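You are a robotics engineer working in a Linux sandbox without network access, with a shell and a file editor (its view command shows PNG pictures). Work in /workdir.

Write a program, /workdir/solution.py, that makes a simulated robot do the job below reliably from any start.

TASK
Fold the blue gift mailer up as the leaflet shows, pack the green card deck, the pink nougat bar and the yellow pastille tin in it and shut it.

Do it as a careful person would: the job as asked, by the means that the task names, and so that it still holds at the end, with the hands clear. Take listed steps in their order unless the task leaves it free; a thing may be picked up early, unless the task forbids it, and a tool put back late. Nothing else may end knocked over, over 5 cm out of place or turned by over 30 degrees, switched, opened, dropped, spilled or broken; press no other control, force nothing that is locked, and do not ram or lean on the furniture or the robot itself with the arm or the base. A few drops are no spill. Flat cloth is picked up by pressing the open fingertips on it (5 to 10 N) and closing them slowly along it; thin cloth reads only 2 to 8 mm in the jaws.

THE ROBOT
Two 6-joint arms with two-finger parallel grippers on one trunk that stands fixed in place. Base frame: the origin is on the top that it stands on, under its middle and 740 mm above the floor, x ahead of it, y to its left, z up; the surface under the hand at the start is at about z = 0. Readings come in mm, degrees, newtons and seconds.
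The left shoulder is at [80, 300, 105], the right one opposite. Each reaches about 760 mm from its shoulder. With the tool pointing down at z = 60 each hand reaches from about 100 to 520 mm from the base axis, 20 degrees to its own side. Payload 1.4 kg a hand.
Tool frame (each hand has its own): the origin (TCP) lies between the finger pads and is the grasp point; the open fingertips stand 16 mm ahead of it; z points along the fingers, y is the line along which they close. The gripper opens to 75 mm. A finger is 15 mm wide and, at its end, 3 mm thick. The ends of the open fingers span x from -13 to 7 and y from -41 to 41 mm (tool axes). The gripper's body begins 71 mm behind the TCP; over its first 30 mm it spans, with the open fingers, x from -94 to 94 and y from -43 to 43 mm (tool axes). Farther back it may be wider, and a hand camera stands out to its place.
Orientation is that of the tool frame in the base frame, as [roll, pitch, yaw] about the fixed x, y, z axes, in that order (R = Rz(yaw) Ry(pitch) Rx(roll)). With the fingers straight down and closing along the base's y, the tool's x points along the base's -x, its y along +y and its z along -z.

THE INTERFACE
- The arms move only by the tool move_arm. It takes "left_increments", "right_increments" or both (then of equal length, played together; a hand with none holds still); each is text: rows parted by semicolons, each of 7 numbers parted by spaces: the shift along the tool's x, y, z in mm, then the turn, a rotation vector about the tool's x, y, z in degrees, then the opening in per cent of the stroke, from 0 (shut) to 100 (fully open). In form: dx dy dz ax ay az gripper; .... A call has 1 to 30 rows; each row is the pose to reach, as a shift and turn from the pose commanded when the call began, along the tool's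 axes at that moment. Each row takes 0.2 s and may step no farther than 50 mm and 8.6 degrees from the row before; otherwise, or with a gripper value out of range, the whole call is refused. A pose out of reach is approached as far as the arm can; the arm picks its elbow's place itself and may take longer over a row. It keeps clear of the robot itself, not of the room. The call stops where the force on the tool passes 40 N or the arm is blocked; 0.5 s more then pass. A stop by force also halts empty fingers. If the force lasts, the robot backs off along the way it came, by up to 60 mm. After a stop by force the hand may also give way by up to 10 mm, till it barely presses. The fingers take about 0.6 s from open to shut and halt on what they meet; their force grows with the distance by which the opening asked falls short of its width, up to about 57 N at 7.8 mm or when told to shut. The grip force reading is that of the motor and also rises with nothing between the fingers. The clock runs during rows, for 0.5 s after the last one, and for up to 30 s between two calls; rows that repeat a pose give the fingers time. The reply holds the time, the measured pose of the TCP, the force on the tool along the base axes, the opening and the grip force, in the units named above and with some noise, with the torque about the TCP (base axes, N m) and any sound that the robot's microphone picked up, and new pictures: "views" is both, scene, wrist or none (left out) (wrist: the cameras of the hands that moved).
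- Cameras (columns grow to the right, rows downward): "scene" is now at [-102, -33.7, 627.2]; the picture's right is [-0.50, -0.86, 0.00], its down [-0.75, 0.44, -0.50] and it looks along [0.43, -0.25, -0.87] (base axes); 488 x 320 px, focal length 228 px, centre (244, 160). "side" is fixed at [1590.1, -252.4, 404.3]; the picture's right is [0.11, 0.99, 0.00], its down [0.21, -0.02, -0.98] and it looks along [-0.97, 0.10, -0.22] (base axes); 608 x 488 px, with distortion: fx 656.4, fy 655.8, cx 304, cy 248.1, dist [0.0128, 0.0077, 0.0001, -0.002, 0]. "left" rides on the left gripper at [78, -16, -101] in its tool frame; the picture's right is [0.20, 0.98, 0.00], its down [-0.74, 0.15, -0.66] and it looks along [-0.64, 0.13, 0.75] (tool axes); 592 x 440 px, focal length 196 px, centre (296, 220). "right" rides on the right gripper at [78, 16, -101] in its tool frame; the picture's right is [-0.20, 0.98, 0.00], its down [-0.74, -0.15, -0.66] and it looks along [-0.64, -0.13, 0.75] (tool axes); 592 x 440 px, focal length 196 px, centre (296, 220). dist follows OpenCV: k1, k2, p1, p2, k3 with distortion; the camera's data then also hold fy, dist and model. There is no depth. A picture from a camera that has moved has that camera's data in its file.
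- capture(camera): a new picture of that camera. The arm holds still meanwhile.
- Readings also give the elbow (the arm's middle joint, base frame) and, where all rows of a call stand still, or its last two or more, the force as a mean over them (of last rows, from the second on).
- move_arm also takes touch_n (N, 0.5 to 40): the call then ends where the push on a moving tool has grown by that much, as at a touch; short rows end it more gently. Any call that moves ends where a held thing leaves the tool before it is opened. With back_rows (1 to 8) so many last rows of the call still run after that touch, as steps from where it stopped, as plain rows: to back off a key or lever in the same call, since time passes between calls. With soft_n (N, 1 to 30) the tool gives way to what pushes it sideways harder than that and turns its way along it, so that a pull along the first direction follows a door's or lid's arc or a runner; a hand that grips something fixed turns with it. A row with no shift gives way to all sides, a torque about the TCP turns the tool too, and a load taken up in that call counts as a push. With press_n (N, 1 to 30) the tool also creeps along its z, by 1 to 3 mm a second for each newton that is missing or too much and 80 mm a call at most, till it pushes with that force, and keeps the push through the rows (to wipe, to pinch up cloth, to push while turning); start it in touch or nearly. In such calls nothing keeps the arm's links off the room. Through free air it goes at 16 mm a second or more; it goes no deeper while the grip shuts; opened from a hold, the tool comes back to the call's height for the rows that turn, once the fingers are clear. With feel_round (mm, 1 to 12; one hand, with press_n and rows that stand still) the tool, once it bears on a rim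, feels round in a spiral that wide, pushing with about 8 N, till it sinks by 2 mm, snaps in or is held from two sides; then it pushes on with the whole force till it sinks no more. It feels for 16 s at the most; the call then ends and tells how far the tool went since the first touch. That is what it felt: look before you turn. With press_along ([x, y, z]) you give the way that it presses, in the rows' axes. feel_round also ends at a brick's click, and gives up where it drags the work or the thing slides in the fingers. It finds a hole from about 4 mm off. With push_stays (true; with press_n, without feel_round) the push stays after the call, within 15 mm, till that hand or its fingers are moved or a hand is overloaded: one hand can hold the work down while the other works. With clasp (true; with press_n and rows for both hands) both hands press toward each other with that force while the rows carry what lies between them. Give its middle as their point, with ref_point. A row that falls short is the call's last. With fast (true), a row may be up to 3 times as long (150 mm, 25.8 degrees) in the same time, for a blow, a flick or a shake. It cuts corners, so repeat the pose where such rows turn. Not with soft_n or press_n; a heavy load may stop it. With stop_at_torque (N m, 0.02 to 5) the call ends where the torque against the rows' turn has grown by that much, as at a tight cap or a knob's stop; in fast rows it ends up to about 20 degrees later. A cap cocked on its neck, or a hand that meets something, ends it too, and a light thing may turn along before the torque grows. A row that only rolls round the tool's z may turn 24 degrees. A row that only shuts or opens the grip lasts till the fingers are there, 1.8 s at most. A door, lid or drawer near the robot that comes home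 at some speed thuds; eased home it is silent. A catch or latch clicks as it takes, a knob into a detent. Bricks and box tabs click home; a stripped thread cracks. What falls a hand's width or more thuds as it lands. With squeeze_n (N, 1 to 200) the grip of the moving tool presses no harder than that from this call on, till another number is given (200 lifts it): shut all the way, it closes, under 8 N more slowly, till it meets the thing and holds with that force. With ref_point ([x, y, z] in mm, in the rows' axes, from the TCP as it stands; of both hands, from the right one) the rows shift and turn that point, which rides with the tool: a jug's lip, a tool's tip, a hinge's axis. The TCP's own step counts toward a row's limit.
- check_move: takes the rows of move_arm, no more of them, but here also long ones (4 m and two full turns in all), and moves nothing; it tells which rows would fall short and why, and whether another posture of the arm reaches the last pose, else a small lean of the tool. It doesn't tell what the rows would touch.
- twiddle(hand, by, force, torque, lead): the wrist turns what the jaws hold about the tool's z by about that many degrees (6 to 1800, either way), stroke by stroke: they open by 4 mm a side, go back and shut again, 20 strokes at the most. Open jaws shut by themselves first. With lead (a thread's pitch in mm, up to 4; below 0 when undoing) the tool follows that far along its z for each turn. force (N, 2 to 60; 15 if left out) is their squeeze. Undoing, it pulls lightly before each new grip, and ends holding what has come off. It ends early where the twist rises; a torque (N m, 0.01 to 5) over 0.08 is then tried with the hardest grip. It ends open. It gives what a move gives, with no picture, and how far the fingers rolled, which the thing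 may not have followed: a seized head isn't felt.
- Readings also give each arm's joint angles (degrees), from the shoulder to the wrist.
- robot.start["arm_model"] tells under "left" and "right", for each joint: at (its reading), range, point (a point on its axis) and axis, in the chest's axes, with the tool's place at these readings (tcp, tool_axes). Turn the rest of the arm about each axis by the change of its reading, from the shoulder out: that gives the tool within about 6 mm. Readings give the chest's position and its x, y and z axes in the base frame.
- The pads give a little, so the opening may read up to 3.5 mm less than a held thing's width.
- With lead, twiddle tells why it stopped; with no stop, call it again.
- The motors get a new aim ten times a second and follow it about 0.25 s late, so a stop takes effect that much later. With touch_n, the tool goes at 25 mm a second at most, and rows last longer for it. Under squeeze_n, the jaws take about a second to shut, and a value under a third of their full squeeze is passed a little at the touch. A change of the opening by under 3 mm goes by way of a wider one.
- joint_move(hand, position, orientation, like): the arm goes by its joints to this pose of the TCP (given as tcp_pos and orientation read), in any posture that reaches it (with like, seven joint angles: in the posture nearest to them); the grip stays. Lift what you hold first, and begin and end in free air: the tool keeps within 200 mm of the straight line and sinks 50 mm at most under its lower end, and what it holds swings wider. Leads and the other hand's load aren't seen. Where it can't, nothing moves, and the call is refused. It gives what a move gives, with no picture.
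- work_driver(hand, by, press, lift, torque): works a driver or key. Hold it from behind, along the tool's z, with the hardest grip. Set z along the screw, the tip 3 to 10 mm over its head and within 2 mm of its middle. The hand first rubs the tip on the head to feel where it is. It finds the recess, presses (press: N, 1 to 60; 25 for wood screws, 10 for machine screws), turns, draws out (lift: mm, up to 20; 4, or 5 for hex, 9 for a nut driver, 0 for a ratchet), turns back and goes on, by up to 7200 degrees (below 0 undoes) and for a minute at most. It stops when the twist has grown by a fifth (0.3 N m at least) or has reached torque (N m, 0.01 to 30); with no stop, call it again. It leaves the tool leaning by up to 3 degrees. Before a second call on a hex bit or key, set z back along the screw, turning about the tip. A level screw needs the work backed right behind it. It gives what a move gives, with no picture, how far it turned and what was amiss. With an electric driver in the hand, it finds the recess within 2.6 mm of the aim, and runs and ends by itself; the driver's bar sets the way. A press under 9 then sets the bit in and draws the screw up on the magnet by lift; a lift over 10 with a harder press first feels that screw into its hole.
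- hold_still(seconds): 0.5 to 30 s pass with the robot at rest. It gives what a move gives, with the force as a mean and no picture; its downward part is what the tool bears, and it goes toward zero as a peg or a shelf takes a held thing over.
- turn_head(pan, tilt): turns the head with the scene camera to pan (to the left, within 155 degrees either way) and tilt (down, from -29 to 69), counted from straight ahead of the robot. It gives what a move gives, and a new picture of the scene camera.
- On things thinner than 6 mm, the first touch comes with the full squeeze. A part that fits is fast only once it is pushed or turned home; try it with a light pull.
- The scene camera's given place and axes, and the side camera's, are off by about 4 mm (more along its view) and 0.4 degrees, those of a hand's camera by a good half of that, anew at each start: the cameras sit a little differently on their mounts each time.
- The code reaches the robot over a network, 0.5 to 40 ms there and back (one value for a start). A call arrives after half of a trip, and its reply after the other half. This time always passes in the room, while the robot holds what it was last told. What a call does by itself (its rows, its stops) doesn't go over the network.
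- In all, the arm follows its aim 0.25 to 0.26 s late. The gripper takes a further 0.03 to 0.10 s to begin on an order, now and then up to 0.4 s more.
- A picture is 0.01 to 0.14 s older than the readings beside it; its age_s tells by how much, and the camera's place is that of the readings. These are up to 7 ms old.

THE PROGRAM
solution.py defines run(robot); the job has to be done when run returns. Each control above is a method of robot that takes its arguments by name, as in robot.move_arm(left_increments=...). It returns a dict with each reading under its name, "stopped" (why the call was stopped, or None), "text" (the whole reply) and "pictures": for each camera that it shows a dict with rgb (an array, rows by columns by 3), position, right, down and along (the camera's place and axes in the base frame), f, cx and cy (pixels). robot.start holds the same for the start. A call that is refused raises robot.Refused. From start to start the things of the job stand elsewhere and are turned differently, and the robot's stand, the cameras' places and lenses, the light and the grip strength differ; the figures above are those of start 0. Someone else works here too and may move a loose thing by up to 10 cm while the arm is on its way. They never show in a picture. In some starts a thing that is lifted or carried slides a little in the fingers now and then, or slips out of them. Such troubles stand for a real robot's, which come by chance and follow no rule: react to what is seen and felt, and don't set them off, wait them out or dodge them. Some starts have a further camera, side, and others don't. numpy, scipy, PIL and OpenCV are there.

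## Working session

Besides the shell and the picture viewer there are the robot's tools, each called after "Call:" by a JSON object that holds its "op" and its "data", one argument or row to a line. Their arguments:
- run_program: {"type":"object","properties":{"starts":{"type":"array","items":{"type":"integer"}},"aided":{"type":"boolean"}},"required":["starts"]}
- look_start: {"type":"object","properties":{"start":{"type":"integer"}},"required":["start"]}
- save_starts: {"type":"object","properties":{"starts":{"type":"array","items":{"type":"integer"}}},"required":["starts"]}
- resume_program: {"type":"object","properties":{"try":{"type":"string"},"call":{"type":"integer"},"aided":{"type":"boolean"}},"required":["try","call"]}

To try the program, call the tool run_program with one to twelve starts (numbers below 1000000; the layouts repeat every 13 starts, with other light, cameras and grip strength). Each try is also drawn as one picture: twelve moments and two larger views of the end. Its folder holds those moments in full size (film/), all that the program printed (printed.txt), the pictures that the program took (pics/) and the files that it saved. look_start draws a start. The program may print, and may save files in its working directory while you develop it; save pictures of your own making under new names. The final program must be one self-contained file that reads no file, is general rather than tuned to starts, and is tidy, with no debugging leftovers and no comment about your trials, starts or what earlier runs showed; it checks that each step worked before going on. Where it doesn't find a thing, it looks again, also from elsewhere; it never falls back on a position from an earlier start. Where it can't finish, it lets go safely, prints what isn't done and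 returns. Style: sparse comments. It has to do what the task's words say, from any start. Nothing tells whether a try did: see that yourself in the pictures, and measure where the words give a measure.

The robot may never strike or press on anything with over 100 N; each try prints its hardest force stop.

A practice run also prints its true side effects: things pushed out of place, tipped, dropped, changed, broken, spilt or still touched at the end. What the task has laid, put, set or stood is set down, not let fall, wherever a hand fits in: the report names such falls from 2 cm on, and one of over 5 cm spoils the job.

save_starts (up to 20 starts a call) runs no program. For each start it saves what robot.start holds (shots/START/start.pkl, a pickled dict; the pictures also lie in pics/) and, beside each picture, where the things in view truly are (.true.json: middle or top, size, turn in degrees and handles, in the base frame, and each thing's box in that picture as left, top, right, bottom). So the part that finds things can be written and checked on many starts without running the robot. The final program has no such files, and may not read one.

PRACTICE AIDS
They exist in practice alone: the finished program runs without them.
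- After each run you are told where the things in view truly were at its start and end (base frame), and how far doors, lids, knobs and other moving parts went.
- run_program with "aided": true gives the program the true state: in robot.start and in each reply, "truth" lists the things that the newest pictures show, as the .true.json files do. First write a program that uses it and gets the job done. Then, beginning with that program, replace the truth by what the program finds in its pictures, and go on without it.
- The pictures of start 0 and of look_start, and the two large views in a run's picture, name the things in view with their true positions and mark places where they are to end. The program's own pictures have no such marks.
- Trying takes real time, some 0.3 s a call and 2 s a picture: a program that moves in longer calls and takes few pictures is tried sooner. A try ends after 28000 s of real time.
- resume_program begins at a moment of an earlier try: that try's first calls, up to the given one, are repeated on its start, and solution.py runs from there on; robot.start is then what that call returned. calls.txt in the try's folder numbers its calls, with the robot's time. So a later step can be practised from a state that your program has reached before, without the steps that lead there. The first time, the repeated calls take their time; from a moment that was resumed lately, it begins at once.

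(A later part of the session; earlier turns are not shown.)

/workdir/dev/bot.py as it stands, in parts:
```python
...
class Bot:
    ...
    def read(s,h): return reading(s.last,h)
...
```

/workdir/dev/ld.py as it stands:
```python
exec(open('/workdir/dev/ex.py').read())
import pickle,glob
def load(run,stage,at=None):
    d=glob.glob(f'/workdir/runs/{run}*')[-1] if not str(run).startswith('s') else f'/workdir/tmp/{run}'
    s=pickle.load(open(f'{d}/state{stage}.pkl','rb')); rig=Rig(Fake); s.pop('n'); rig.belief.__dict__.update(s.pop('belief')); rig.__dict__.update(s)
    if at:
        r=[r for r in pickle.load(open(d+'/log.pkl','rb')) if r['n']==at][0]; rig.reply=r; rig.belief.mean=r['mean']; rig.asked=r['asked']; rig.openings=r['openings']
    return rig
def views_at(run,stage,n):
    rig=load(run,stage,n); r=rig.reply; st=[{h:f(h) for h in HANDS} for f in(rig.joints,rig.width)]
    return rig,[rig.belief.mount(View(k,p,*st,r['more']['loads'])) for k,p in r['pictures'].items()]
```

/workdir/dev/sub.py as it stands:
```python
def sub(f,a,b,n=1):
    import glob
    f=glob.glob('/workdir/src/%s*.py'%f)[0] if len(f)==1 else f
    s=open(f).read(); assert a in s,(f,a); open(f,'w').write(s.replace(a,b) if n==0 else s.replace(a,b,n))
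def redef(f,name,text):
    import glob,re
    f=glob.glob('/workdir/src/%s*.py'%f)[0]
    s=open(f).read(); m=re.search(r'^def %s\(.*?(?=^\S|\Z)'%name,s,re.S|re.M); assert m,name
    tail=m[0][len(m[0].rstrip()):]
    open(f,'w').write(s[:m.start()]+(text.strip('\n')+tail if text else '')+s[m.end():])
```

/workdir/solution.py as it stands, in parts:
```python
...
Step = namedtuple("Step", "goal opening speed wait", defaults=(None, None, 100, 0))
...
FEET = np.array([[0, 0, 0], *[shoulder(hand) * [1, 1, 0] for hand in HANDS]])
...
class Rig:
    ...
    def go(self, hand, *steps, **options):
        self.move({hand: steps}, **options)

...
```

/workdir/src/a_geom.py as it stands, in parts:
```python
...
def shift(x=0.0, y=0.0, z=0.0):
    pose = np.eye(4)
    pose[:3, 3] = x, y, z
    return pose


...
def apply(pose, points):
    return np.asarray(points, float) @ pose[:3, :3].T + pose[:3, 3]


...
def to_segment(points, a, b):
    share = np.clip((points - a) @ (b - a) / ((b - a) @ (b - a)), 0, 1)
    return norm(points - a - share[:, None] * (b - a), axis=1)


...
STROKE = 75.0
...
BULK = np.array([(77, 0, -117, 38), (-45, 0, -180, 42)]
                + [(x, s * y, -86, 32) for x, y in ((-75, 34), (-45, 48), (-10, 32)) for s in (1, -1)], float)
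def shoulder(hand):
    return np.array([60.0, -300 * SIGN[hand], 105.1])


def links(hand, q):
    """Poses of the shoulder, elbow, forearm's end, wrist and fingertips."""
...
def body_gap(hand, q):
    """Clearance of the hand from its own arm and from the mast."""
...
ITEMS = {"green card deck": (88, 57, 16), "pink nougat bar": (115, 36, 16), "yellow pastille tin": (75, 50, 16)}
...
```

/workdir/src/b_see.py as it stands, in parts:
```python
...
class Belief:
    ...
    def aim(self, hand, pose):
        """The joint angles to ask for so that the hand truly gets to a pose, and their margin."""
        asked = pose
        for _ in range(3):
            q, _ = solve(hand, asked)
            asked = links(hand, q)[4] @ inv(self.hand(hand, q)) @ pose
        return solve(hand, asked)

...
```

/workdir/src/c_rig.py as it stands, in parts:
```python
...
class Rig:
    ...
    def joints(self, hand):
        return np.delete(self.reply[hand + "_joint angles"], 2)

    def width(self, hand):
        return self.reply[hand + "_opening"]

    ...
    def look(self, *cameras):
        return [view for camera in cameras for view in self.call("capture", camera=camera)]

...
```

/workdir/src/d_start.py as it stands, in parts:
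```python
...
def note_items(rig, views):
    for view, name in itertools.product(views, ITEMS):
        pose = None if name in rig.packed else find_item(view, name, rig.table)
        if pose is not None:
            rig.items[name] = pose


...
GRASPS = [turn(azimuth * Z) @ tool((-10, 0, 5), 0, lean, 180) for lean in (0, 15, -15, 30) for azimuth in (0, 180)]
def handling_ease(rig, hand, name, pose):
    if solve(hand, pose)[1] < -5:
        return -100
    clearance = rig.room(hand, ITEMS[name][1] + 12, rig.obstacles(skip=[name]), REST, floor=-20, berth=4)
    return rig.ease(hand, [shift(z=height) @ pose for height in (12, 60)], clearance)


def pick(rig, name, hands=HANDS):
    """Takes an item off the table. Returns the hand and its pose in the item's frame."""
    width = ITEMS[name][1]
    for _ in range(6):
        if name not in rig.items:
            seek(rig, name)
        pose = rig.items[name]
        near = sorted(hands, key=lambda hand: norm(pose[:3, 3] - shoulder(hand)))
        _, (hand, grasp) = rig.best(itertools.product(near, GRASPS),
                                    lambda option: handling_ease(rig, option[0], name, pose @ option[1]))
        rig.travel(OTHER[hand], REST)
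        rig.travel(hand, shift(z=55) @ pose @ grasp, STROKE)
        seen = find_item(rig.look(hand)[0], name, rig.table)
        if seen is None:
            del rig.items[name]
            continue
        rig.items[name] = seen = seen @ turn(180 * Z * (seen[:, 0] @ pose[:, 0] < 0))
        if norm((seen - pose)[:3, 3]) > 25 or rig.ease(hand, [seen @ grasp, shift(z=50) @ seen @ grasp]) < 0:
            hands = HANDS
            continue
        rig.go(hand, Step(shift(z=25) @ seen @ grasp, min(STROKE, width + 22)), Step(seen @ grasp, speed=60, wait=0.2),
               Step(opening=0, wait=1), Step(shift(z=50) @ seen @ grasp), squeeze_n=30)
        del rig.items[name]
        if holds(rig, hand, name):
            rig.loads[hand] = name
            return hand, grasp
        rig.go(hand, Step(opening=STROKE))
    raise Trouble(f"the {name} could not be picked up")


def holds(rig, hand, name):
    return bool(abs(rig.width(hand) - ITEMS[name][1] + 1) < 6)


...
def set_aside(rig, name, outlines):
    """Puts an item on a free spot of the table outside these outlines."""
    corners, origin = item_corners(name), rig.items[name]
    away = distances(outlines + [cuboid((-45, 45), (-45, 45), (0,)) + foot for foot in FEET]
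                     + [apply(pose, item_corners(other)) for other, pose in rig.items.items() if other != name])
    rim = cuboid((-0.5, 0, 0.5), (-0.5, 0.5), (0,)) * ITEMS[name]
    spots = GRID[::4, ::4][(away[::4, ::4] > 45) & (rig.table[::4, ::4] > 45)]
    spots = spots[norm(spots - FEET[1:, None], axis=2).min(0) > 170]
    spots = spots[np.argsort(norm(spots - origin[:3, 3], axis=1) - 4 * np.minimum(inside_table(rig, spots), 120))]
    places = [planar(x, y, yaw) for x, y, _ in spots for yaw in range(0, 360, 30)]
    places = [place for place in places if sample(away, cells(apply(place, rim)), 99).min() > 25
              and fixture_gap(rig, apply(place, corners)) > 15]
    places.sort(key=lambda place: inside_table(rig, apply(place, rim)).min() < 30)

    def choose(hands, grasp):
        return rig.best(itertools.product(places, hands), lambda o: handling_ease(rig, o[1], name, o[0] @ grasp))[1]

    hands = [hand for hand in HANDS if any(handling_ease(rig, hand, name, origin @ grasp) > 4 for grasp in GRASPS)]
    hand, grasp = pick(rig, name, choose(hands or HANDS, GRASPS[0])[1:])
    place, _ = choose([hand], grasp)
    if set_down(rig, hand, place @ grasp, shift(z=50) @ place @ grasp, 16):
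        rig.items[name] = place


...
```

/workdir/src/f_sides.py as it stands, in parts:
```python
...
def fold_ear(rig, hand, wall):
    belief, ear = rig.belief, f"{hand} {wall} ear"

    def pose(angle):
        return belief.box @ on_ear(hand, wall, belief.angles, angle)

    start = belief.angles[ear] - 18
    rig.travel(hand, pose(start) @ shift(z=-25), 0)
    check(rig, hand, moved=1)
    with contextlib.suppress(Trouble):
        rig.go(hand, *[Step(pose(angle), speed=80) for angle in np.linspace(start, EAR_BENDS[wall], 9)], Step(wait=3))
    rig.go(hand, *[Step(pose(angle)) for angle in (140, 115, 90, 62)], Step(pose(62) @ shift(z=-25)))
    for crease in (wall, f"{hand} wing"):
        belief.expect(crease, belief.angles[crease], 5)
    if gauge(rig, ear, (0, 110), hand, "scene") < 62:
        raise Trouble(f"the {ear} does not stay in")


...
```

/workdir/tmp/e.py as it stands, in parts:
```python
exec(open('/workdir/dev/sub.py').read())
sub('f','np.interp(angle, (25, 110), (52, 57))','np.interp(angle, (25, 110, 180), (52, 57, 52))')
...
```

```bash
cd /workdir && sed -i 's#ls runs/$1\*/out.txt#ls runs/${1\#last}*/out.txt#' so && ./so last 12 130 180
```

```text
== 12 set the mailer between the hands
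== done 12 call 324 t592 cpu0
== 13 pack the green card deck
> pack green card deck call 324 t592
 > pick green card deck call 324 t592
 m 325 t598 r d[-3 -1 -5] F[1 0 2] o33.7 | 227 -35 2 -100 0 F86 B84 lfe89 lbe89 lo90 lt90 li90 rfe89 rt88
 m 327 t604 l d[-1 0 -4] F[-3 -1 0] o75.0 | 227 -35 2 -100 0 rbe89 ro90 ri92
 m 330 t610 l d[-1 0 -1] F[1 0 -2] o56.3 | 227 -35 2 -100 0
 < pick (left,[-10. 0. 5. -180.])
 m 331 t616 l d[-1 0 -1] F[-1 2 -2] o56.3 | 227 -35 2 -100 0
 m 332 t618 l d[-1 0 0] F[-2 4 -2] o56.3 | 227 -35 2 -100 0
 fit 334 sl 0.93 box [231.8 -29.9 -98.9] err [4.8 5.1 1.1] z2 t0 F 85/86 B 84/84 rw 6/1
 > set_down left [236. -20. 8. 81.] [224. -19. 115. 81.] 8 call 334 t618
 m 335 t619 l d[0 -1 0] F[-1 2 -2] o56.3 | 227 -35 2 -100 0
 m 336 t621 l d[0 1 2] F[0 -2 2] o56.3 | 227 -35 2 -100 0
 m 337 t624 l d[-2 0 -1] F[3 -3 1] o65.3 | 232 -36 2 -99 0
 < set_down True
 fit 339 ls 0.97 box [234.7 -31.1 -99.4] err [2.7 4.9 -0.4] z2 t0 F 84/85 B 84/84 rw 6/1
== done 13 call 339 t624 cpu1
== 14 pack the pink nougat bar
> pack pink nougat bar call 339 t624
 > pick pink nougat bar call 339 t624
 m 340 t628 l d[2 1 1] F[1 1 1] o65.3 | 232 -36 2 -99 0
 m 341 t632 r d[0 0 1] F[0 -1 0] o74.8 | 232 -36 2 -99 0
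 m 343 t637 r d[0 0 0] F[0 1 -2] o35.4 | 232 -36 2 -99 0
 < pick (right,[-10. 0. 5. -180.])
 m 344 t643 r d[-1 1 -2] F[-2 -2 -2] o35.4 | 232 -36 2 -99 0
 fit 346 sr 0.92 box [237.1 -29.4 -99.2] err [5.1 6.6 -0.2] z2 t0 F 84/85 B 84/84 rw 6/1
 > set_down right [238. -40. 24. -99.] [227. -38. 115. -99.] 8 call 346 t643
 m 347 t644 r d[-1 1 -1] F[-1 -2 -2] o35.4 | 232 -36 2 -99 0
 m 348 t646 r d[1 -1 0] F[0 1 3] o35.4 | 232 -36 2 -99 0
 m 349 t649 r d[0 0 -2] F[1 2 1] o44.4 | 232 -36 2 -99 0
 < set_down True
 fit 351 rs 0.93 box [236.3 -30.4 -99.2] err [4.3 5.6 -0.2] z2 t0 F 84/85 B 84/84 rw 6/1
== done 14 call 351 t649 cpu1
== 15 pack the yellow pastille tin
> pack yellow pastille tin call 351 t649
 > pick yellow pastille tin call 351 t649
 m 352 t657 r d[-2 0 0] F[-2 2 0] o75.0 | 232 -36 2 -99 0
 !! 354 right row 3 (row 3: meet the robot's body; short by 11.0 mm and 0.0 degrees)
 m 354 t658 r d[-1 -1 -20] F[0 -1 0] o71.9 | 232 -36 2 -99 0
 !! 355 right row 2 (row 2: meet the robot's body; short by 4.0 mm and 0.0 degrees)
 m 355 t659 r d[0 -2 -30] F[0 0 0] o71.9 | 232 -36 2 -99 0
 !! 356 right row 2 (row 2: meet the robot's body; short by 5.0 mm and 1.0 degrees)
 m 356 t660 r d[0 -2 -30] F[0 -1 0] o71.9 | 232 -36 2 -99 0
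 !! 357 right row 2 (row 2: meet the robot's body; short by 4.0 mm and 1.0 degrees)
 m 357 t661 r d[0 -2 -30] F[0 0 1] o71.9 | 232 -36 2 -99 0
 !! 358 right row 2 (row 2: meet the robot's body; short by 4.0 mm and 1.0 degrees)
 m 358 t662 r d[0 -2 -30] F[-1 0 0] o71.9 | 232 -36 2 -99 0
 !! 359 right row 2 (row 2: meet the robot's body; short by 5.0 mm and 1.0 degrees)
 m 359 t663 r d[0 -2 -30] F[-1 0 0] o71.9 | 232 -36 2 -99 0
FAILED ['run:2164', '<lambda>:2083', 'pack:1912', 'pick:1106', 'go:826', 'move:819'] Trouble('a move ended early: out of reach')
end t662.6 {} box [236.3 -30.4 -99.2] err [4.3 5.6 -0.2] z2 t0 F 84/85 B 84/84 rw 6/1
items ([238.0, -35.0, 11.0], -99.0, 0) ([237.0, -36.0, 27.0], 80.0, 0) ([73.0, -467.0, 8.0], 0.0, 0)
```

```bash
cd /workdir && python - <<'E'
exec(open('/workdir/dev/ld.py').read())
for n in (353,354,355,359):
    rig=load('072',15,n); q=rig.joints('right'); C=links('right',q)
    print(n,q,C[4][:3,3],C[4][:3,0],C[4][:3,2],'wrist',C[3][:3,3],'elbow',C[1][:3,3],round(body_gap('right',q)))
    balls=np.vstack([apply(C[4], BULK[:, :3]), apply(C[3], 48 * X)]); sizes=np.r_[BULK[:, 3], 54]
    print('  upper',to_segment(balls,C[0][:3,3],C[1][:3,3])-sizes-36,'foot',to_segment(balls,shoulder('right')*[1,1,.1],shoulder('right'))-sizes-54)
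rig=load('072',15); n='yellow pastille tin'
print([round(handling_ease(rig,'right',n,rig.items[n]@g)) for g in GRASPS])
print([round(body_gap('right',rig.belief.aim('right',rig.items[n]@g)[0])) for g in GRASPS])
for r in pickle.load(open('runs/027_start3/log.pkl','rb')):
    if norm(np.array(r['right_tcp_pos'][:2])-[73,-467])<25: q=np.delete(r['right_joint angles'],2); print(r['n'],q,round(body_gap('right',q)),r['right_tcp_pos'])
E
```

```text
353 [-68.9 -17.2 130.9  71.9  92.1 -70.4] [  68.4 -458.1   61.8] [-1.  -0.   0.1] [-0.1  0.1 -1. ] wrist [ 125.9 -470.9  240.1] elbow [  39.1 -245.8  357.3] 49
  upper [104.4 116.9  74.3 131.1  49.3 134.9  54.9 114.8  61.5] foot [104.2 130.   75.  132.8  50.3 136.5  55.7 115.8  86.5]
354 [-67.7 -16.7 136.4  66.   92.  -68.8] [  70.4 -452.7   36.8] [-1.  -0.   0.1] [-0.1  0.1 -1. ] wrist [ 128.  -465.9  215.1] elbow [  38.8 -248.3  358. ] 40
  upper [ 92.9 105.3  66.9 124.7  39.6 127.7  43.9 106.2  49.8] foot [ 89.7 113.   68.1 126.6  41.2 129.6  45.3 107.5  66.6]
355 [-67.5 -16.6 138.6  63.   92.  -68.7] [  71.2 -453.    26.8] [-1.  -0.   0.1] [-0.1  0.1 -1. ] wrist [ 128.  -464.2  205.4] elbow [  38.8 -248.8  358.1] 31
  upper [ 90.  100.9  65.8 124.1  37.9 127.   42.1 105.2  45.2] foot [ 86.1 106.8  67.1 126.   39.7 128.9  43.6 106.5  58.7]
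359 [-67.5 -16.6 138.6  63.   92.  -68.7] [  71.2 -453.    26.8] [-1.  -0.   0.1] [-0.1  0.1 -1. ] wrist [ 128.  -464.2  205.4] elbow [  38.8 -248.8  358.1] 31
  upper [ 90.  100.9  65.8 124.1  37.9 127.   42.1 105.2  45.2] foot [ 86.1 106.8  67.1 126.   39.7 128.9  43.6 106.5  58.7]
[30, 28, 28, 19, 26, 18, 20, -8]
[14, 6, 8, 17, 19, -5, 3, 28]
46 [-65.5 -18.5 133.2  69.7  90.6 -66.6] 46 [83.0, -452.3, 69.8]
47 [-65.6 -14.4 142.3  56.6  90.7 -66.7] 12 [82.8, -452.7, 20.0]
48 [-65.6 -18.1 133.3  69.3  90.7 -66.6] 47 [83.1, -453.4, 68.2]
52 [-65.6 -18.1 133.3  69.2  90.7 -66.6] 47 [83.2, -453.7, 68.3]
```

```bash
cd /workdir && python - <<'E'
exec(open('dev/sub.py').read())
sub('d','''    for _ in range(6):
        if name not in rig.items:
            seek''','''    for spare in (16, 16, 9, 16, 9, 6):
        if name not in rig.items:
            seek''')
sub('d','''        rig.go(hand, Step(shift(z=25) @ seen @ grasp, min(STROKE, width + 22)), Step(seen @ grasp, speed=60, wait=0.2),
               Step(opening=0, wait=1), Step(shift(z=50) @ seen @ grasp), squeeze_n=30)
''','''        with contextlib.suppress(Trouble):
            rig.go(hand, Step(shift(z=25) @ seen @ grasp, width + spare), Step(seen @ grasp, speed=60, wait=0.2),
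                   Step(opening=0, wait=1), Step(shift(z=50) @ seen @ grasp), squeeze_n=30)
''')
sub('d','''        if holds(rig, hand, name):
            rig.loads[hand] = name
            return hand, grasp
        rig.go(hand, Step(opening=STROKE))''','''        if holds(rig, hand, name):
            rig.loads[hand] = name
            return hand, grasp
        rig.go(hand, Step(opening=width + spare), Step(shift(z=55) @ seen @ grasp))
        note_items(rig, rig.look(hand))''')
sub('d',"return bool(abs(rig.width(hand) - ITEMS[name][1] + 1) < 6)","return bool(rig.openings[hand] == 0 and abs(rig.width(hand) - ITEMS[name][1] + 1) < 6)")
sub('d',"spots = spots[norm(spots - FEET[1:, None], axis=2).min(0) > 170]","spots = spots[norm((spots - FEET[1:, None]) / [170, 215, 1], axis=2).min(0) > 1]")
E
./mk 15 20 072_start3 moves=1
```

```text
resume at call 351
```

Call:
{"op": "resume_program", "data": {
  "try": "072_start3",
  "call": 351,
  "aided": true
}}

```text
start 3: the program ran to its end; ended at 727 s after 65 calls; force stops 0; side effects: none; picture: runs/073_start3/film.png
truly, at the start (base frame, mm): blue gift mailer middle [184.0, 52.0, 2.0], turned -112.0 degrees; green card deck middle [422.0, 190.0, 8.0], turned 55.0 degrees; blue gift mailer inside top [188.0, 50.0, 3.0], turned -112.0 degrees; pink nougat bar middle [229.0, -412.0, 8.0], turned 85.0 degrees; yellow pastille tin middle [254.0, -214.0, 8.0], turned 125.0 degrees; mailer leaflet middle [428.0, -342.0, 133.0], turned -94.0 degrees; blue gift mailer left inner wall middle [262.0, 246.0, 2.0], turned to 0.0 degrees (shut 90.0, open 0.0); blue gift mailer left wall top middle [248.0, 209.0, 2.0], turned to 0.0 degrees (shut 90.0, open 0.0); blue gift mailer right lid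 wing middle [309.0, -116.0, 2.0], turned to 0.0 degrees (shut 90.0, open 0.0); blue gift mailer left back ear middle [309.0, 124.0, 2.0], turned to 0.0 degrees (shut 90.0, open 0.0); blue gift mailer left outer wall middle [233.0, 172.0, 2.0], turned to -0.0 degrees (shut 90.0, open 0.0); blue gift mailer left lid wing middle [391.0, 86.0, 2.0], turned to 0.0 degrees (shut 90.0, open 0.0); blue gift mailer right back ear middle [224.0, -87.0, 2.0], turned to 0.0 degrees (shut 90.0, open 0.0); blue gift mailer right inner wall middle [106.0, -142.0, 2.0], turned to 0.0 degrees (shut 90.0, open 0.0); blue gift mailer right wall top middle [121.0, -106.0, 2.0], turned to 0.0 degrees (shut 90.0, open 0.0); blue gift mailer left front ear middle [144.0, 191.0, 2.0], turned to -0.0 degrees (shut 90.0, open 0.0)
truly, at the end (base frame, mm): blue gift mailer middle [232.0, -36.0, 2.0], turned -99.0 degrees; green card deck middle [238.0, -35.0, 11.0], turned -99.0 degrees; blue gift mailer inside top [236.0, -36.0, 3.0], turned -99.0 degrees; pink nougat bar middle [237.0, -36.0, 27.0], turned 80.0 degrees; yellow pastille tin middle [73.0, -467.0, 8.0], turned 0.0 degrees; oak napkin tray middle [210.0, 635.0, 18.0], turned -90.0 degrees; blue gift mailer left lid wing middle [317.0, 60.0, 126.0], turned to -1.2 degrees (shut 90.0, open 0.0); blue gift mailer left wall top middle [247.0, 53.0, 75.0], turned to 89.8 degrees (shut 90.0, open 0.0); blue gift mailer left front ear middle [214.0, 59.0, 39.0], turned to 89.4 degrees (shut 90.0, open 0.0); blue gift mailer left outer wall middle [247.0, 56.0, 38.0], turned to 89.6 degrees (shut 90.0, open 0.0); blue gift mailer left inner wall middle [246.0, 49.0, 39.0], turned to 89.6 degrees (shut 90.0, open 0.0); mailer leaflet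 middle [428.0, -342.0, 133.0], turned -94.0 degrees; blue gift mailer right front ear middle [185.0, -119.0, 39.0], turned to 89.4 degrees (shut 90.0, open 0.0); blue gift mailer right outer wall middle [217.0, -128.0, 38.0], turned to 89.6 degrees (shut 90.0, open 0.0); blue gift mailer right wall top middle [217.0, -125.0, 75.0], turned to 87.5 degrees (shut 90.0, open 0.0); blue gift mailer right inner wall middle [218.0, -121.0, 39.0], turned to 91.9 degrees (shut 90.0, open 0.0)
truly, parts that move: blue gift mailer left inner wall turns from 90 (shut) to 0 (open) degrees: 0 at the start, 0 to 89.6 on the way, 89.6 at the end; blue gift mailer left wall top turns from 90 (shut) to 0 (open) degrees: 0 at the start, 0 to 89.9 on the way, 89.8 at the end; blue gift mailer right lid wing turns from 90 (shut) to 0 (open) degrees: 0 at the start, 0 to 0.6 on the way, 0.6 at the end; blue gift mailer left back ear turns from 90 (shut) to 0 (open) degrees: 0 at the start, 0 to 89.4 on the way, 89.4 at the end; blue gift mailer left outer wall turns from 90 (shut) to 0 (open) degrees: -0 at the start, -0 to 89.6 on the way, 89.6 at the end; blue gift mailer left lid wing turns from 90 (shut) to 0 (open) degrees: 0 at the start, -1.2 to 0 on the way, -1.2 at the end; blue gift mailer right back ear turns from 90 (shut) to 0 (open) degrees: 0 at the start, 0 to 89.4 on the way, 89.4 at the end; blue gift mailer right inner wall turns from 90 (shut) to 0 (open) degrees: 0 at the start, 0 to 91.9 on the way, 91.9 at the end
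failed
```

```bash
cd /workdir && ./so last 15 130 180
```

```text
== 15 pack the yellow pastille tin
> pack yellow pastille tin call 351 t649
 > pick yellow pastille tin call 351 t649
 m 352 t656 r d[-2 -1 1] F[1 0 2] o75.0 | 232 -36 2 -99 0 lfe89 lbe89 lo90 lt90 li90 rfe89 ro90 rt88
 !! 354 right row 2 (row 2: meet the robot's body; short by 4.0 mm and 0.0 degrees)
 m 354 t657 r d[0 -2 -20] F[0 -1 1] o66.0 | 232 -36 2 -99 0 ri92
 !! 355 right row 5 (row 5: meet the robot's body; short by 8.0 mm and 0.0 degrees)
 m 355 t659 r d[0 -3 -42] F[0 0 1] o66.0 | 232 -36 2 -99 0
 !! 356 right row 1 (row 1: meet the robot's body; short by 4.0 mm and 0.0 degrees)
 m 356 t660 r d[0 -3 -42] F[0 0 1] o66.0 | 232 -36 2 -99 0
 !! 357 right row 2 (row 2: meet the robot's body; short by 3.0 mm and 0.0 degrees)
 m 357 t661 r d[0 -2 -43] F[-1 -1 0] o66.0 | 232 -36 2 -99 0
 !! 358 right row 2 (row 2: meet the robot's body; short by 3.0 mm and 0.0 degrees)
 m 358 t662 r d[0 -2 -43] F[0 1 0] o66.0 | 232 -36 2 -99 0
 !! 359 right row 1 (row 1: meet the robot's body; short by 3.0 mm and 1.0 degrees)
 m 359 t662 r d[0 -2 -43] F[0 0 0] o66.0 | 232 -36 2 -99 0
 m 360 t664 r d[-2 0 0] F[0 1 -1] o66.0 | 232 -36 2 -99 0
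 m 362 t670 r d[-2 -1 -1] F[1 -2 0] o75.0 | 232 -36 2 -99 0
 !! 365 right row 2 (row 2: meet the robot's body; short by 7.0 mm and 0.0 degrees)
 m 365 t672 r d[-1 1 -18] F[0 -1 0] o66.2 | 232 -36 2 -99 0
 !! 366 right row 4 (row 4: meet the robot's body; short by 9.0 mm and 0.0 degrees)
 m 366 t674 r d[0 -3 -33] F[0 1 1] o66.2 | 232 -36 2 -99 0
 !! 367 right row 1 (row 1: meet the robot's body; short by 6.0 mm and 0.0 degrees)
 m 367 t674 r d[0 -3 -33] F[1 0 1] o66.2 | 232 -36 2 -99 0
 !! 368 right row 3 (row 3: meet the robot's body; short by 7.0 mm and 0.0 degrees)
 m 368 t676 r d[0 -4 -35] F[-1 0 1] o66.2 | 232 -36 2 -99 0
 !! 369 right row 1 (row 1: meet the robot's body; short by 3.0 mm and 1.0 degrees)
 m 369 t676 r d[0 -4 -35] F[0 0 -1] o66.2 | 232 -36 2 -99 0
 !! 370 right row 3 (row 3: meet the robot's body; short by 6.0 mm and 1.0 degrees)
 m 370 t677 r d[0 -4 -35] F[-1 0 0] o66.2 | 232 -36 2 -99 0
 m 371 t679 r d[0 1 -1] F[1 0 -1] o66.2 | 232 -36 2 -99 0
 m 373 t680 r d[0 1 0] F[0 1 -1] o75.0 | 232 -36 2 -99 0
 !! 376 right row 3 (row 3: meet the robot's body; short by 12.0 mm and 0.0 degrees)
 m 376 t682 r d[0 0 -21] F[0 0 0] o59.0 | 232 -36 2 -99 0
 !! 377 right row 3 (row 3: meet the robot's body; short by 6.0 mm and 0.0 degrees)
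 m 377 t683 r d[2 1 -36] F[-1 0 1] o59.0 | 232 -36 2 -99 0
 !! 378 right row 1 (row 1: meet the robot's body; short by 4.0 mm and 1.0 degrees)
 m 378 t684 r d[2 1 -36] F[0 1 -1] o59.0 | 232 -36 2 -99 0
 !! 379 right row 2 (row 2: meet the robot's body; short by 4.0 mm and 0.0 degrees)
 m 379 t685 r d[2 1 -36] F[-1 0 0] o59.0 | 232 -36 2 -99 0
 !! 380 right row 2 (row 2: meet the robot's body; short by 4.0 mm and 1.0 degrees)
 m 380 t686 r d[2 1 -36] F[-1 0 0] o59.0 | 232 -36 2 -99 0
 !! 381 right row 2 (row 2: meet the robot's body; short by 3.0 mm and 1.0 degrees)
 m 381 t687 r d[2 1 -36] F[0 1 0] o59.0 | 232 -36 2 -99 0
 m 382 t688 r d[0 3 -1] F[0 0 -1] o59.0 | 232 -36 2 -99 0
 m 384 t694 r d[0 2 0] F[0 0 0] o74.8 | 232 -36 2 -99 0
 !! 387 right row 2 (row 2: meet the robot's body; short by 18.0 mm and 0.0 degrees)
 m 387 t696 r d[-1 0 -7] F[0 0 0] o66.0 | 232 -36 2 -99 0
 !! 388 right row 4 (row 4: meet the robot's body; short by 4.0 mm and 0.0 degrees)
 m 388 t698 r d[-1 -1 -37] F[0 0 0] o66.0 | 232 -36 2 -99 0
 !! 389 right row 2 (row 2: meet the robot's body; short by 5.0 mm and 0.0 degrees)
 m 389 t699 r d[-1 0 -37] F[0 0 1] o66.0 | 232 -36 2 -99 0
 !! 390 right row 2 (row 2: meet the robot's body; short by 4.0 mm and 0.0 degrees)
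 m 390 t700 r d[-1 0 -37] F[0 0 2] o66.0 | 232 -36 2 -99 0
 !! 391 right row 2 (row 2: meet the robot's body; short by 5.0 mm and 1.0 degrees)
 m 391 t700 r d[-1 0 -37] F[1 0 0] o66.0 | 232 -36 2 -99 0
 !! 392 right row 1 (row 1: meet the robot's body; short by 4.0 mm and 1.0 degrees)
 m 392 t701 r d[-1 0 -37] F[0 -1 0] o66.0 | 232 -36 2 -99 0
 m 393 t703 r d[2 -3 -1] F[2 0 -1] o66.0 | 232 -36 2 -99 0
 m 395 t709 r d[3 -3 0] F[1 0 1] o74.8 | 232 -36 2 -99 0
 !! 398 right row 2 (row 2: meet the robot's body; short by 7.0 mm and 0.0 degrees)
 m 398 t711 r d[-1 0 -18] F[1 0 1] o60.1 | 232 -36 2 -99 0
 !! 399 right row 4 (row 4: meet the robot's body; short by 5.0 mm and 0.0 degrees)
 m 399 t712 r d[4 0 -36] F[-1 0 1] o59.0 | 232 -36 2 -99 0
 !! 400 right row 2 (row 2: meet the robot's body; short by 7.0 mm and 1.0 degrees)
 m 400 t713 r d[3 0 -37] F[-1 0 1] o59.0 | 232 -36 2 -99 0
 !! 401 right row 1 (row 1: meet the robot's body; short by 3.0 mm and 1.0 degrees)
 m 401 t714 r d[3 0 -37] F[-1 0 1] o59.0 | 232 -36 2 -99 0
 !! 402 right row 2 (row 2: meet the robot's body; short by 4.0 mm and 1.0 degrees)
 m 402 t715 r d[3 0 -37] F[0 0 2] o59.0 | 232 -36 2 -99 0
 !! 403 right row 3 (row 3: meet the robot's body; short by 4.0 mm and 1.0 degrees)
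 m 403 t716 r d[3 -2 -39] F[0 1 0] o59.0 | 232 -36 2 -99 0
 m 404 t717 r d[0 4 -2] F[0 0 -1] o59.0 | 232 -36 2 -99 0
 m 406 t719 r d[-1 3 -2] F[-1 1 -2] o74.8 | 232 -36 2 -99 0
 !! 409 right row 2 (row 2: meet the robot's body; short by 8.0 mm and 0.0 degrees)
 m 409 t721 r d[-1 1 -18] F[1 -1 1] o56.1 | 232 -36 2 -99 0
 !! 410 right row 5 (row 5: meet the robot's body; short by 5.0 mm and 0.0 degrees)
 m 410 t722 r d[2 -2 -44] F[-1 1 -1] o56.1 | 232 -36 2 -99 0
 !! 411 right row 1 (row 1: meet the robot's body; short by 4.0 mm and 1.0 degrees)
 m 411 t723 r d[2 -2 -44] F[0 0 1] o56.1 | 232 -36 2 -99 0
 !! 412 right row 3 (row 3: meet the robot's body; short by 4.0 mm and 1.0 degrees)
 m 412 t724 r d[3 -3 -46] F[-1 1 0] o56.1 | 232 -36 2 -99 0
 !! 413 right row 1 (row 1: meet the robot's body; short by 4.0 mm and 1.0 degrees)
 m 413 t725 r d[3 -3 -46] F[0 0 1] o56.1 | 232 -36 2 -99 0
 !! 414 right row 3 (row 3: meet the robot's body; short by 7.0 mm and 1.0 degrees)
 m 414 t726 r d[2 -3 -47] F[-1 1 1] o56.1 | 232 -36 2 -99 0
 m 415 t727 r d[-1 6 -1] F[0 1 -1] o56.1 | 232 -36 2 -99 0
FAILED ['run:2166', '<lambda>:2085', 'pack:1914', 'pick:1115'] Trouble('the yellow pastille tin could not be picked up')
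end t727.3 {} box [236.3 -30.4 -99.2] err [4.3 5.6 -0.2] z2 t0 F 84/nan B 84/nan rw 6/1
items ([238.0, -35.0, 11.0], -99.0, 0) ([237.0, -36.0, 27.0], 80.0, 0) ([73.0, -467.0, 8.0], 0.0, 0)
```

```bash
cd /workdir; wc -l src/*.py; cat src/g_shut.py src/h_run.py
```

```text
   223 src/a_geom.py
   437 src/b_see.py
   299 src/c_rig.py
   316 src/d_start.py
   315 src/e_fold.py
   277 src/f_sides.py
   200 src/g_shut.py
    33 src/h_run.py
  2100 total


# ---------------------------------------------------------------- packing

PACK_PLACE = np.array([250.0, 0, -90])


def packing(grasp, level):
    """The hand's pose in the mailer's frame when it lays an item down at this level."""
    heel_room = 75 * max(0, grasp[2, 0]) * np.sign(grasp[0, 0])
    return shift(heel_room, 3, level) @ grasp


def move_to_packing(rig):
    belief = rig.belief
    rooms = {hand: rig.room(hand, 60, rig.fixtures, REST, floor=-30) for hand in HANDS}
    poses = [*[on_wing(belief.angles, angle) for angle in (0, 50, WING_BEND)],
             *[guiding(90, lid, 102)[0] for lid in (0, LOWERED)], packing(GRASPS[1], CARD)]

    def carrier(box):
        return rig.best(HANDS, lambda hand: grip_ease(rig, hand, [belief.box, box], LEANING)[0], 20)

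    def ease(box):
        return min(carrier(box)[0],
                   *[rig.ease(hand, [box @ mirrored(hand, pose) for pose in poses], rooms[hand]) for hand in HANDS])

    place = place_near(rig, PACK_PLACE, ease)
    if ease(belief.box) < min(12, ease(place) - 3):
        hand = carrier(place)[1]
        rig.travel(OTHER[hand], REST)
        bring(rig, hand, place)
        let_go(rig, hand)


def shows_inside(views, box, name):
    """Whether much of an item's colour shows within the mailer's walls."""
    def share(view):
        within = view.cover([apply(box, cuboid((-80, 80), (-48, 48), (CARD, 60)))]) > view.hidden
        whole = view.cover([apply(box @ shift(z=20), item_corners(name))])
        return (item_mask(view, name) & within).sum() / (whole.sum() + 200)
    return max(map(share, views)) > 0.2


def pack(rig, name):
    """Lays an item in the mailer on top of those that are there."""
    belief, level = rig.belief, CARD + sum(ITEMS[other][2] for other in rig.packed)
    hand, grasp = pick(rig, name)
    pose = packing(turn(180 * Z * (grasp[0, 0] * SIGN[hand] < 0)) @ grasp, level)
    over = turn(6 * X) @ shift(z=110 - level) @ pose
    rig.travel(hand, belief.box @ over)
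    check(rig, "scene", hand, moved=3)
    set_down(rig, hand, belief.box @ pose, belief.box @ over, 8)
    views = check(rig, hand, "scene", moved=3)
    if not shows_inside(views, belief.box, name):
        raise Trouble(f"the {name} is not in the mailer")
    rig.packed.append(name)


# ---------------------------------------------------------------- shutting

# Flaps bent no farther than needed press on the walls from inside, which keeps the lid shut.
WING_BEND, TUCK_BEND = 95, 118
LOWERED = 44
UPRIGHT = shift(0, 127, PIVOT) @ turn(-90 * X)


def spanning(a, b, azimuth, lean):
    """Pose and opening of a hand with its fingertips at two points, leaning as nearly as it can in this way."""
    across = (a - b) / norm(a - b)
    side = np.cross(across, tool(a, azimuth, lean)[:3, 2])
    pose = shift(*(a + b) / 2)
    pose[:3, :3] = np.c_[side / norm(side), across, np.cross(side / norm(side), across)]
    return pose, norm(a - b)


def on_wing(angles, angle):
    """The right hand gripping its wing at this angle."""
    return fold({**angles, "right wing": angle})["right wing"] @ UPRIGHT @ tool((110, 0, 62), 180, 46, 180)


def grip_wing(rig, hand):
    """Grips a wing. Returns a function that gives the step which turns it to an angle."""
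    belief, wing = rig.belief, f"{hand} wing"

    def pose(angle=None):
        return belief.box @ mirrored(hand, on_wing(belief.angles, belief.angles[wing] if angle is None else angle))

    rig.travel(hand, pose() @ shift(z=-55), 40)
    check(rig, hand, "scene", moved=2)
    rig.go(hand, Step(pose() @ shift(z=-50)), Step(pose(), speed=80), Step(opening=0, wait=0.6), squeeze_n=30)
    if rig.width(hand) < 1.5:
        raise Trouble(f"the {hand} hand missed its wing")
    return lambda angle: Step(pose(angle))


def fold_wing(rig, hand):
    belief, wing = rig.belief, f"{hand} wing"
    rig.travel(OTHER[hand], REST)
    turning = grip_wing(rig, hand)
    rig.go(hand, *map(turning, np.linspace(belief.angles[wing], WING_BEND, 6)), Step(wait=3), *map(turning, (70, 48)))
    rig.go(hand, Step(opening=40, wait=0.4), Step(rig.goal(hand) @ shift(z=-55)))
    belief.expect("lid", belief.angles["lid"], 3)
    if gauge(rig, wing, (0, 80), hand, "scene") < 35:
        raise Trouble(f"the {wing} does not stay folded")


def on_tuck(angles, angle):
    return against(["tuck"], {**angles, "tuck": angle}, (-48, 283), tool((0, 0, 0), 180, 57, 250))


def fold_tuck(rig):
    """The right hand bends the tuck while the left one holds the lid by its wing."""
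    belief = rig.belief

    def pose(angle):
        return belief.box @ on_tuck(belief.angles, angle)

    turning = grip_wing(rig, "left")
    rig.go("left", turning(belief.angles["left wing"] - 15))
    start = belief.angles["tuck"]
    rig.travel("right", shift(*-20 * belief.panels()["tuck"][:3, 2]) @ pose(start), 0)
    check(rig, "right", moved=1)
    rig.go("right", *[Step(pose(angle), speed=80) for angle in np.linspace(start, TUCK_BEND, 9)], Step(wait=3))
    rig.go("right", *[Step(pose(angle)) for angle in (100, 75, 50)], Step(shift(z=25) @ pose(50)))
    rig.go("left", turning(belief.angles["left wing"]), Step(opening=40, wait=0.4))
    rig.go("left", Step(rig.goal("left") @ shift(25, 0, -50)))
    belief.expect("lid", belief.angles["lid"], 4)
    if gauge(rig, "tuck", (0, 100), "scene", *HANDS) < 50:
        raise Trouble("the tuck does not stay folded")


def guiding(back, lid, wing, off=0):
    """The right hand with one fingertip on its wing and the other behind the lid's upper edge, or that far off it."""
    panels = fold({"back": back, "lid": lid, "right wing": wing})
    return spanning(apply(panels["lid"], (58 + 2 * off, 229, -3 - off)), apply(panels["right wing"], (118, 187, -1)),
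                    168, 60)


def lower_lid(rig):
    """Both hands hold the wings in while they lower the lid until the side walls keep them."""
    belief = rig.belief

    def step(hand, *state):
        pose, opening = guiding(*state)
        return Step(belief.box @ mirrored(hand, pose), opening, 60)

    def start(hand):
        return step(hand, belief.angles["back"], belief.angles["lid"], belief.angles[f"{hand} wing"] - 20, 18)

    for hand in HANDS:
        rig.travel(hand, start(hand).goal @ shift(z=-25), start(hand).opening)
    check(rig, "scene", *HANDS, moved=2)
    back, lid = belief.angles["back"], belief.angles["lid"]
    states = [(back, lid, 70, 9), (back, lid, 102, 1), *[(91, angle, 102) for angle in np.linspace(lid, LOWERED, 5)]]
    rig.move({hand: [start(hand), *[step(hand, *state) for state in states], Step(wait=3)] for hand in HANDS})
    rig.move({hand: [step(hand, 91, LOWERED, 60, 12), Step(step(hand, 91, LOWERED, 60, 12).goal @ shift(z=-35))]
              for hand in HANDS})
    for hand in HANDS:
        belief.expect(f"{hand} wing", 88, 1)
    belief.expect("tuck", belief.angles["tuck"], 4)
    belief.expect("back", 88, 3)
    if gauge(rig, "lid", (0, 60), "scene", *HANDS) < 16:
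        raise Trouble("the wings did not go in")


def cornering(angles, lid, tuck):
    """The right hand with a fingertip on either side of the crease between lid and tuck."""
    panels = fold({**angles, "lid": lid, "tuck": tuck})
    return apply(panels["lid"], (8, 193, 0)), apply(panels["tuck"], (8, 271, 0))


def shut_lid(rig):
    """Pinches the tuck in so that it passes behind the front wall, then pushes the lid home."""
    belief = rig.belief

    def step(rear, front, speed=50):
        pose, opening = spanning(front, rear, 180, 28)
        return Step(belief.box @ pose, opening, speed)

    def pressing(lid):
        rear = cornering(belief.angles, lid, 90)[0]
        return step(rear, rear - [0, 72, 0])

    def start():
        return step(*cornering(belief.angles, belief.angles["lid"], belief.angles["tuck"]))

    rig.travel("left", REST)
    rig.travel("right", start().goal @ shift(z=-45), STROKE)
    check(rig, "scene", "right", moved=1)
    level, lid = 180 - belief.angles["back"], belief.angles["lid"]
    states = [*np.linspace((lid, belief.angles["tuck"]), (level - 46, 124), 5)[1:], (level - 36, 124), (level - 28, 118)]
    rig.go("right", Step(start().goal, speed=60), *[step(*cornering(belief.angles, *state)) for state in states],
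           squeeze_n=10)
    rig.go("right", *[pressing(level - gap) for gap in (24, 16, 8, -2)], Step(wait=4))
    rig.go("right", Step(shift(z=12) @ rig.goal("right"), speed=20), Step(shift(z=70) @ rig.goal("right")))
    belief.expect("tuck", 90, 1)
    for wall in EAR_BENDS:
        belief.expect(wall, 90, 2)
    if gauge(rig, "lid", (40, 92), "scene", "right") < 85:
        raise Trouble("the lid does not stay shut")


# ---------------------------------------------------------------- the job

STAGES = [("find the mailer", survey),
          ("fold the front wall up", raise_front),
          ("lift the lid", lift_lid),
          ("fold the back wall up", bend_back),
          ("fold the left ears in", lambda rig: fold_ears(rig, "left")),
          ("fold the right ears in", lambda rig: fold_ears(rig, "right")),
          ("raise the right wall", lambda rig: raise_side(rig, "right")),
          ("roll the right wall", lambda rig: roll_side(rig, "right")),
          ("lock the right wall", lambda rig: lock_side(rig, "right")),
          ("raise the left wall", lambda rig: raise_side(rig, "left")),
          ("roll the left wall", lambda rig: roll_side(rig, "left")),
          ("lock the left wall", lambda rig: lock_side(rig, "left")),
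          ("set the mailer between the hands", move_to_packing),
          *[(f"pack the {name}", lambda rig, name=name: pack(rig, name)) for name in ITEMS],
          ("fold the right wing", lambda rig: fold_wing(rig, "right")),
          ("fold the left wing", lambda rig: fold_wing(rig, "left")),
          ("fold the tuck", fold_tuck),
          ("lead the wings in", lower_lid),
          ("shut the lid", shut_lid)]


def run(robot):
    rig = Rig(robot)
    for index, (_, stage) in enumerate(STAGES):
        try:
            stage(rig)
        except (Trouble, robot.Refused) as trouble:
            print(f"Stopped because {trouble}. Not done: " + "; ".join(name for name, _ in STAGES[index:]))
            return
```

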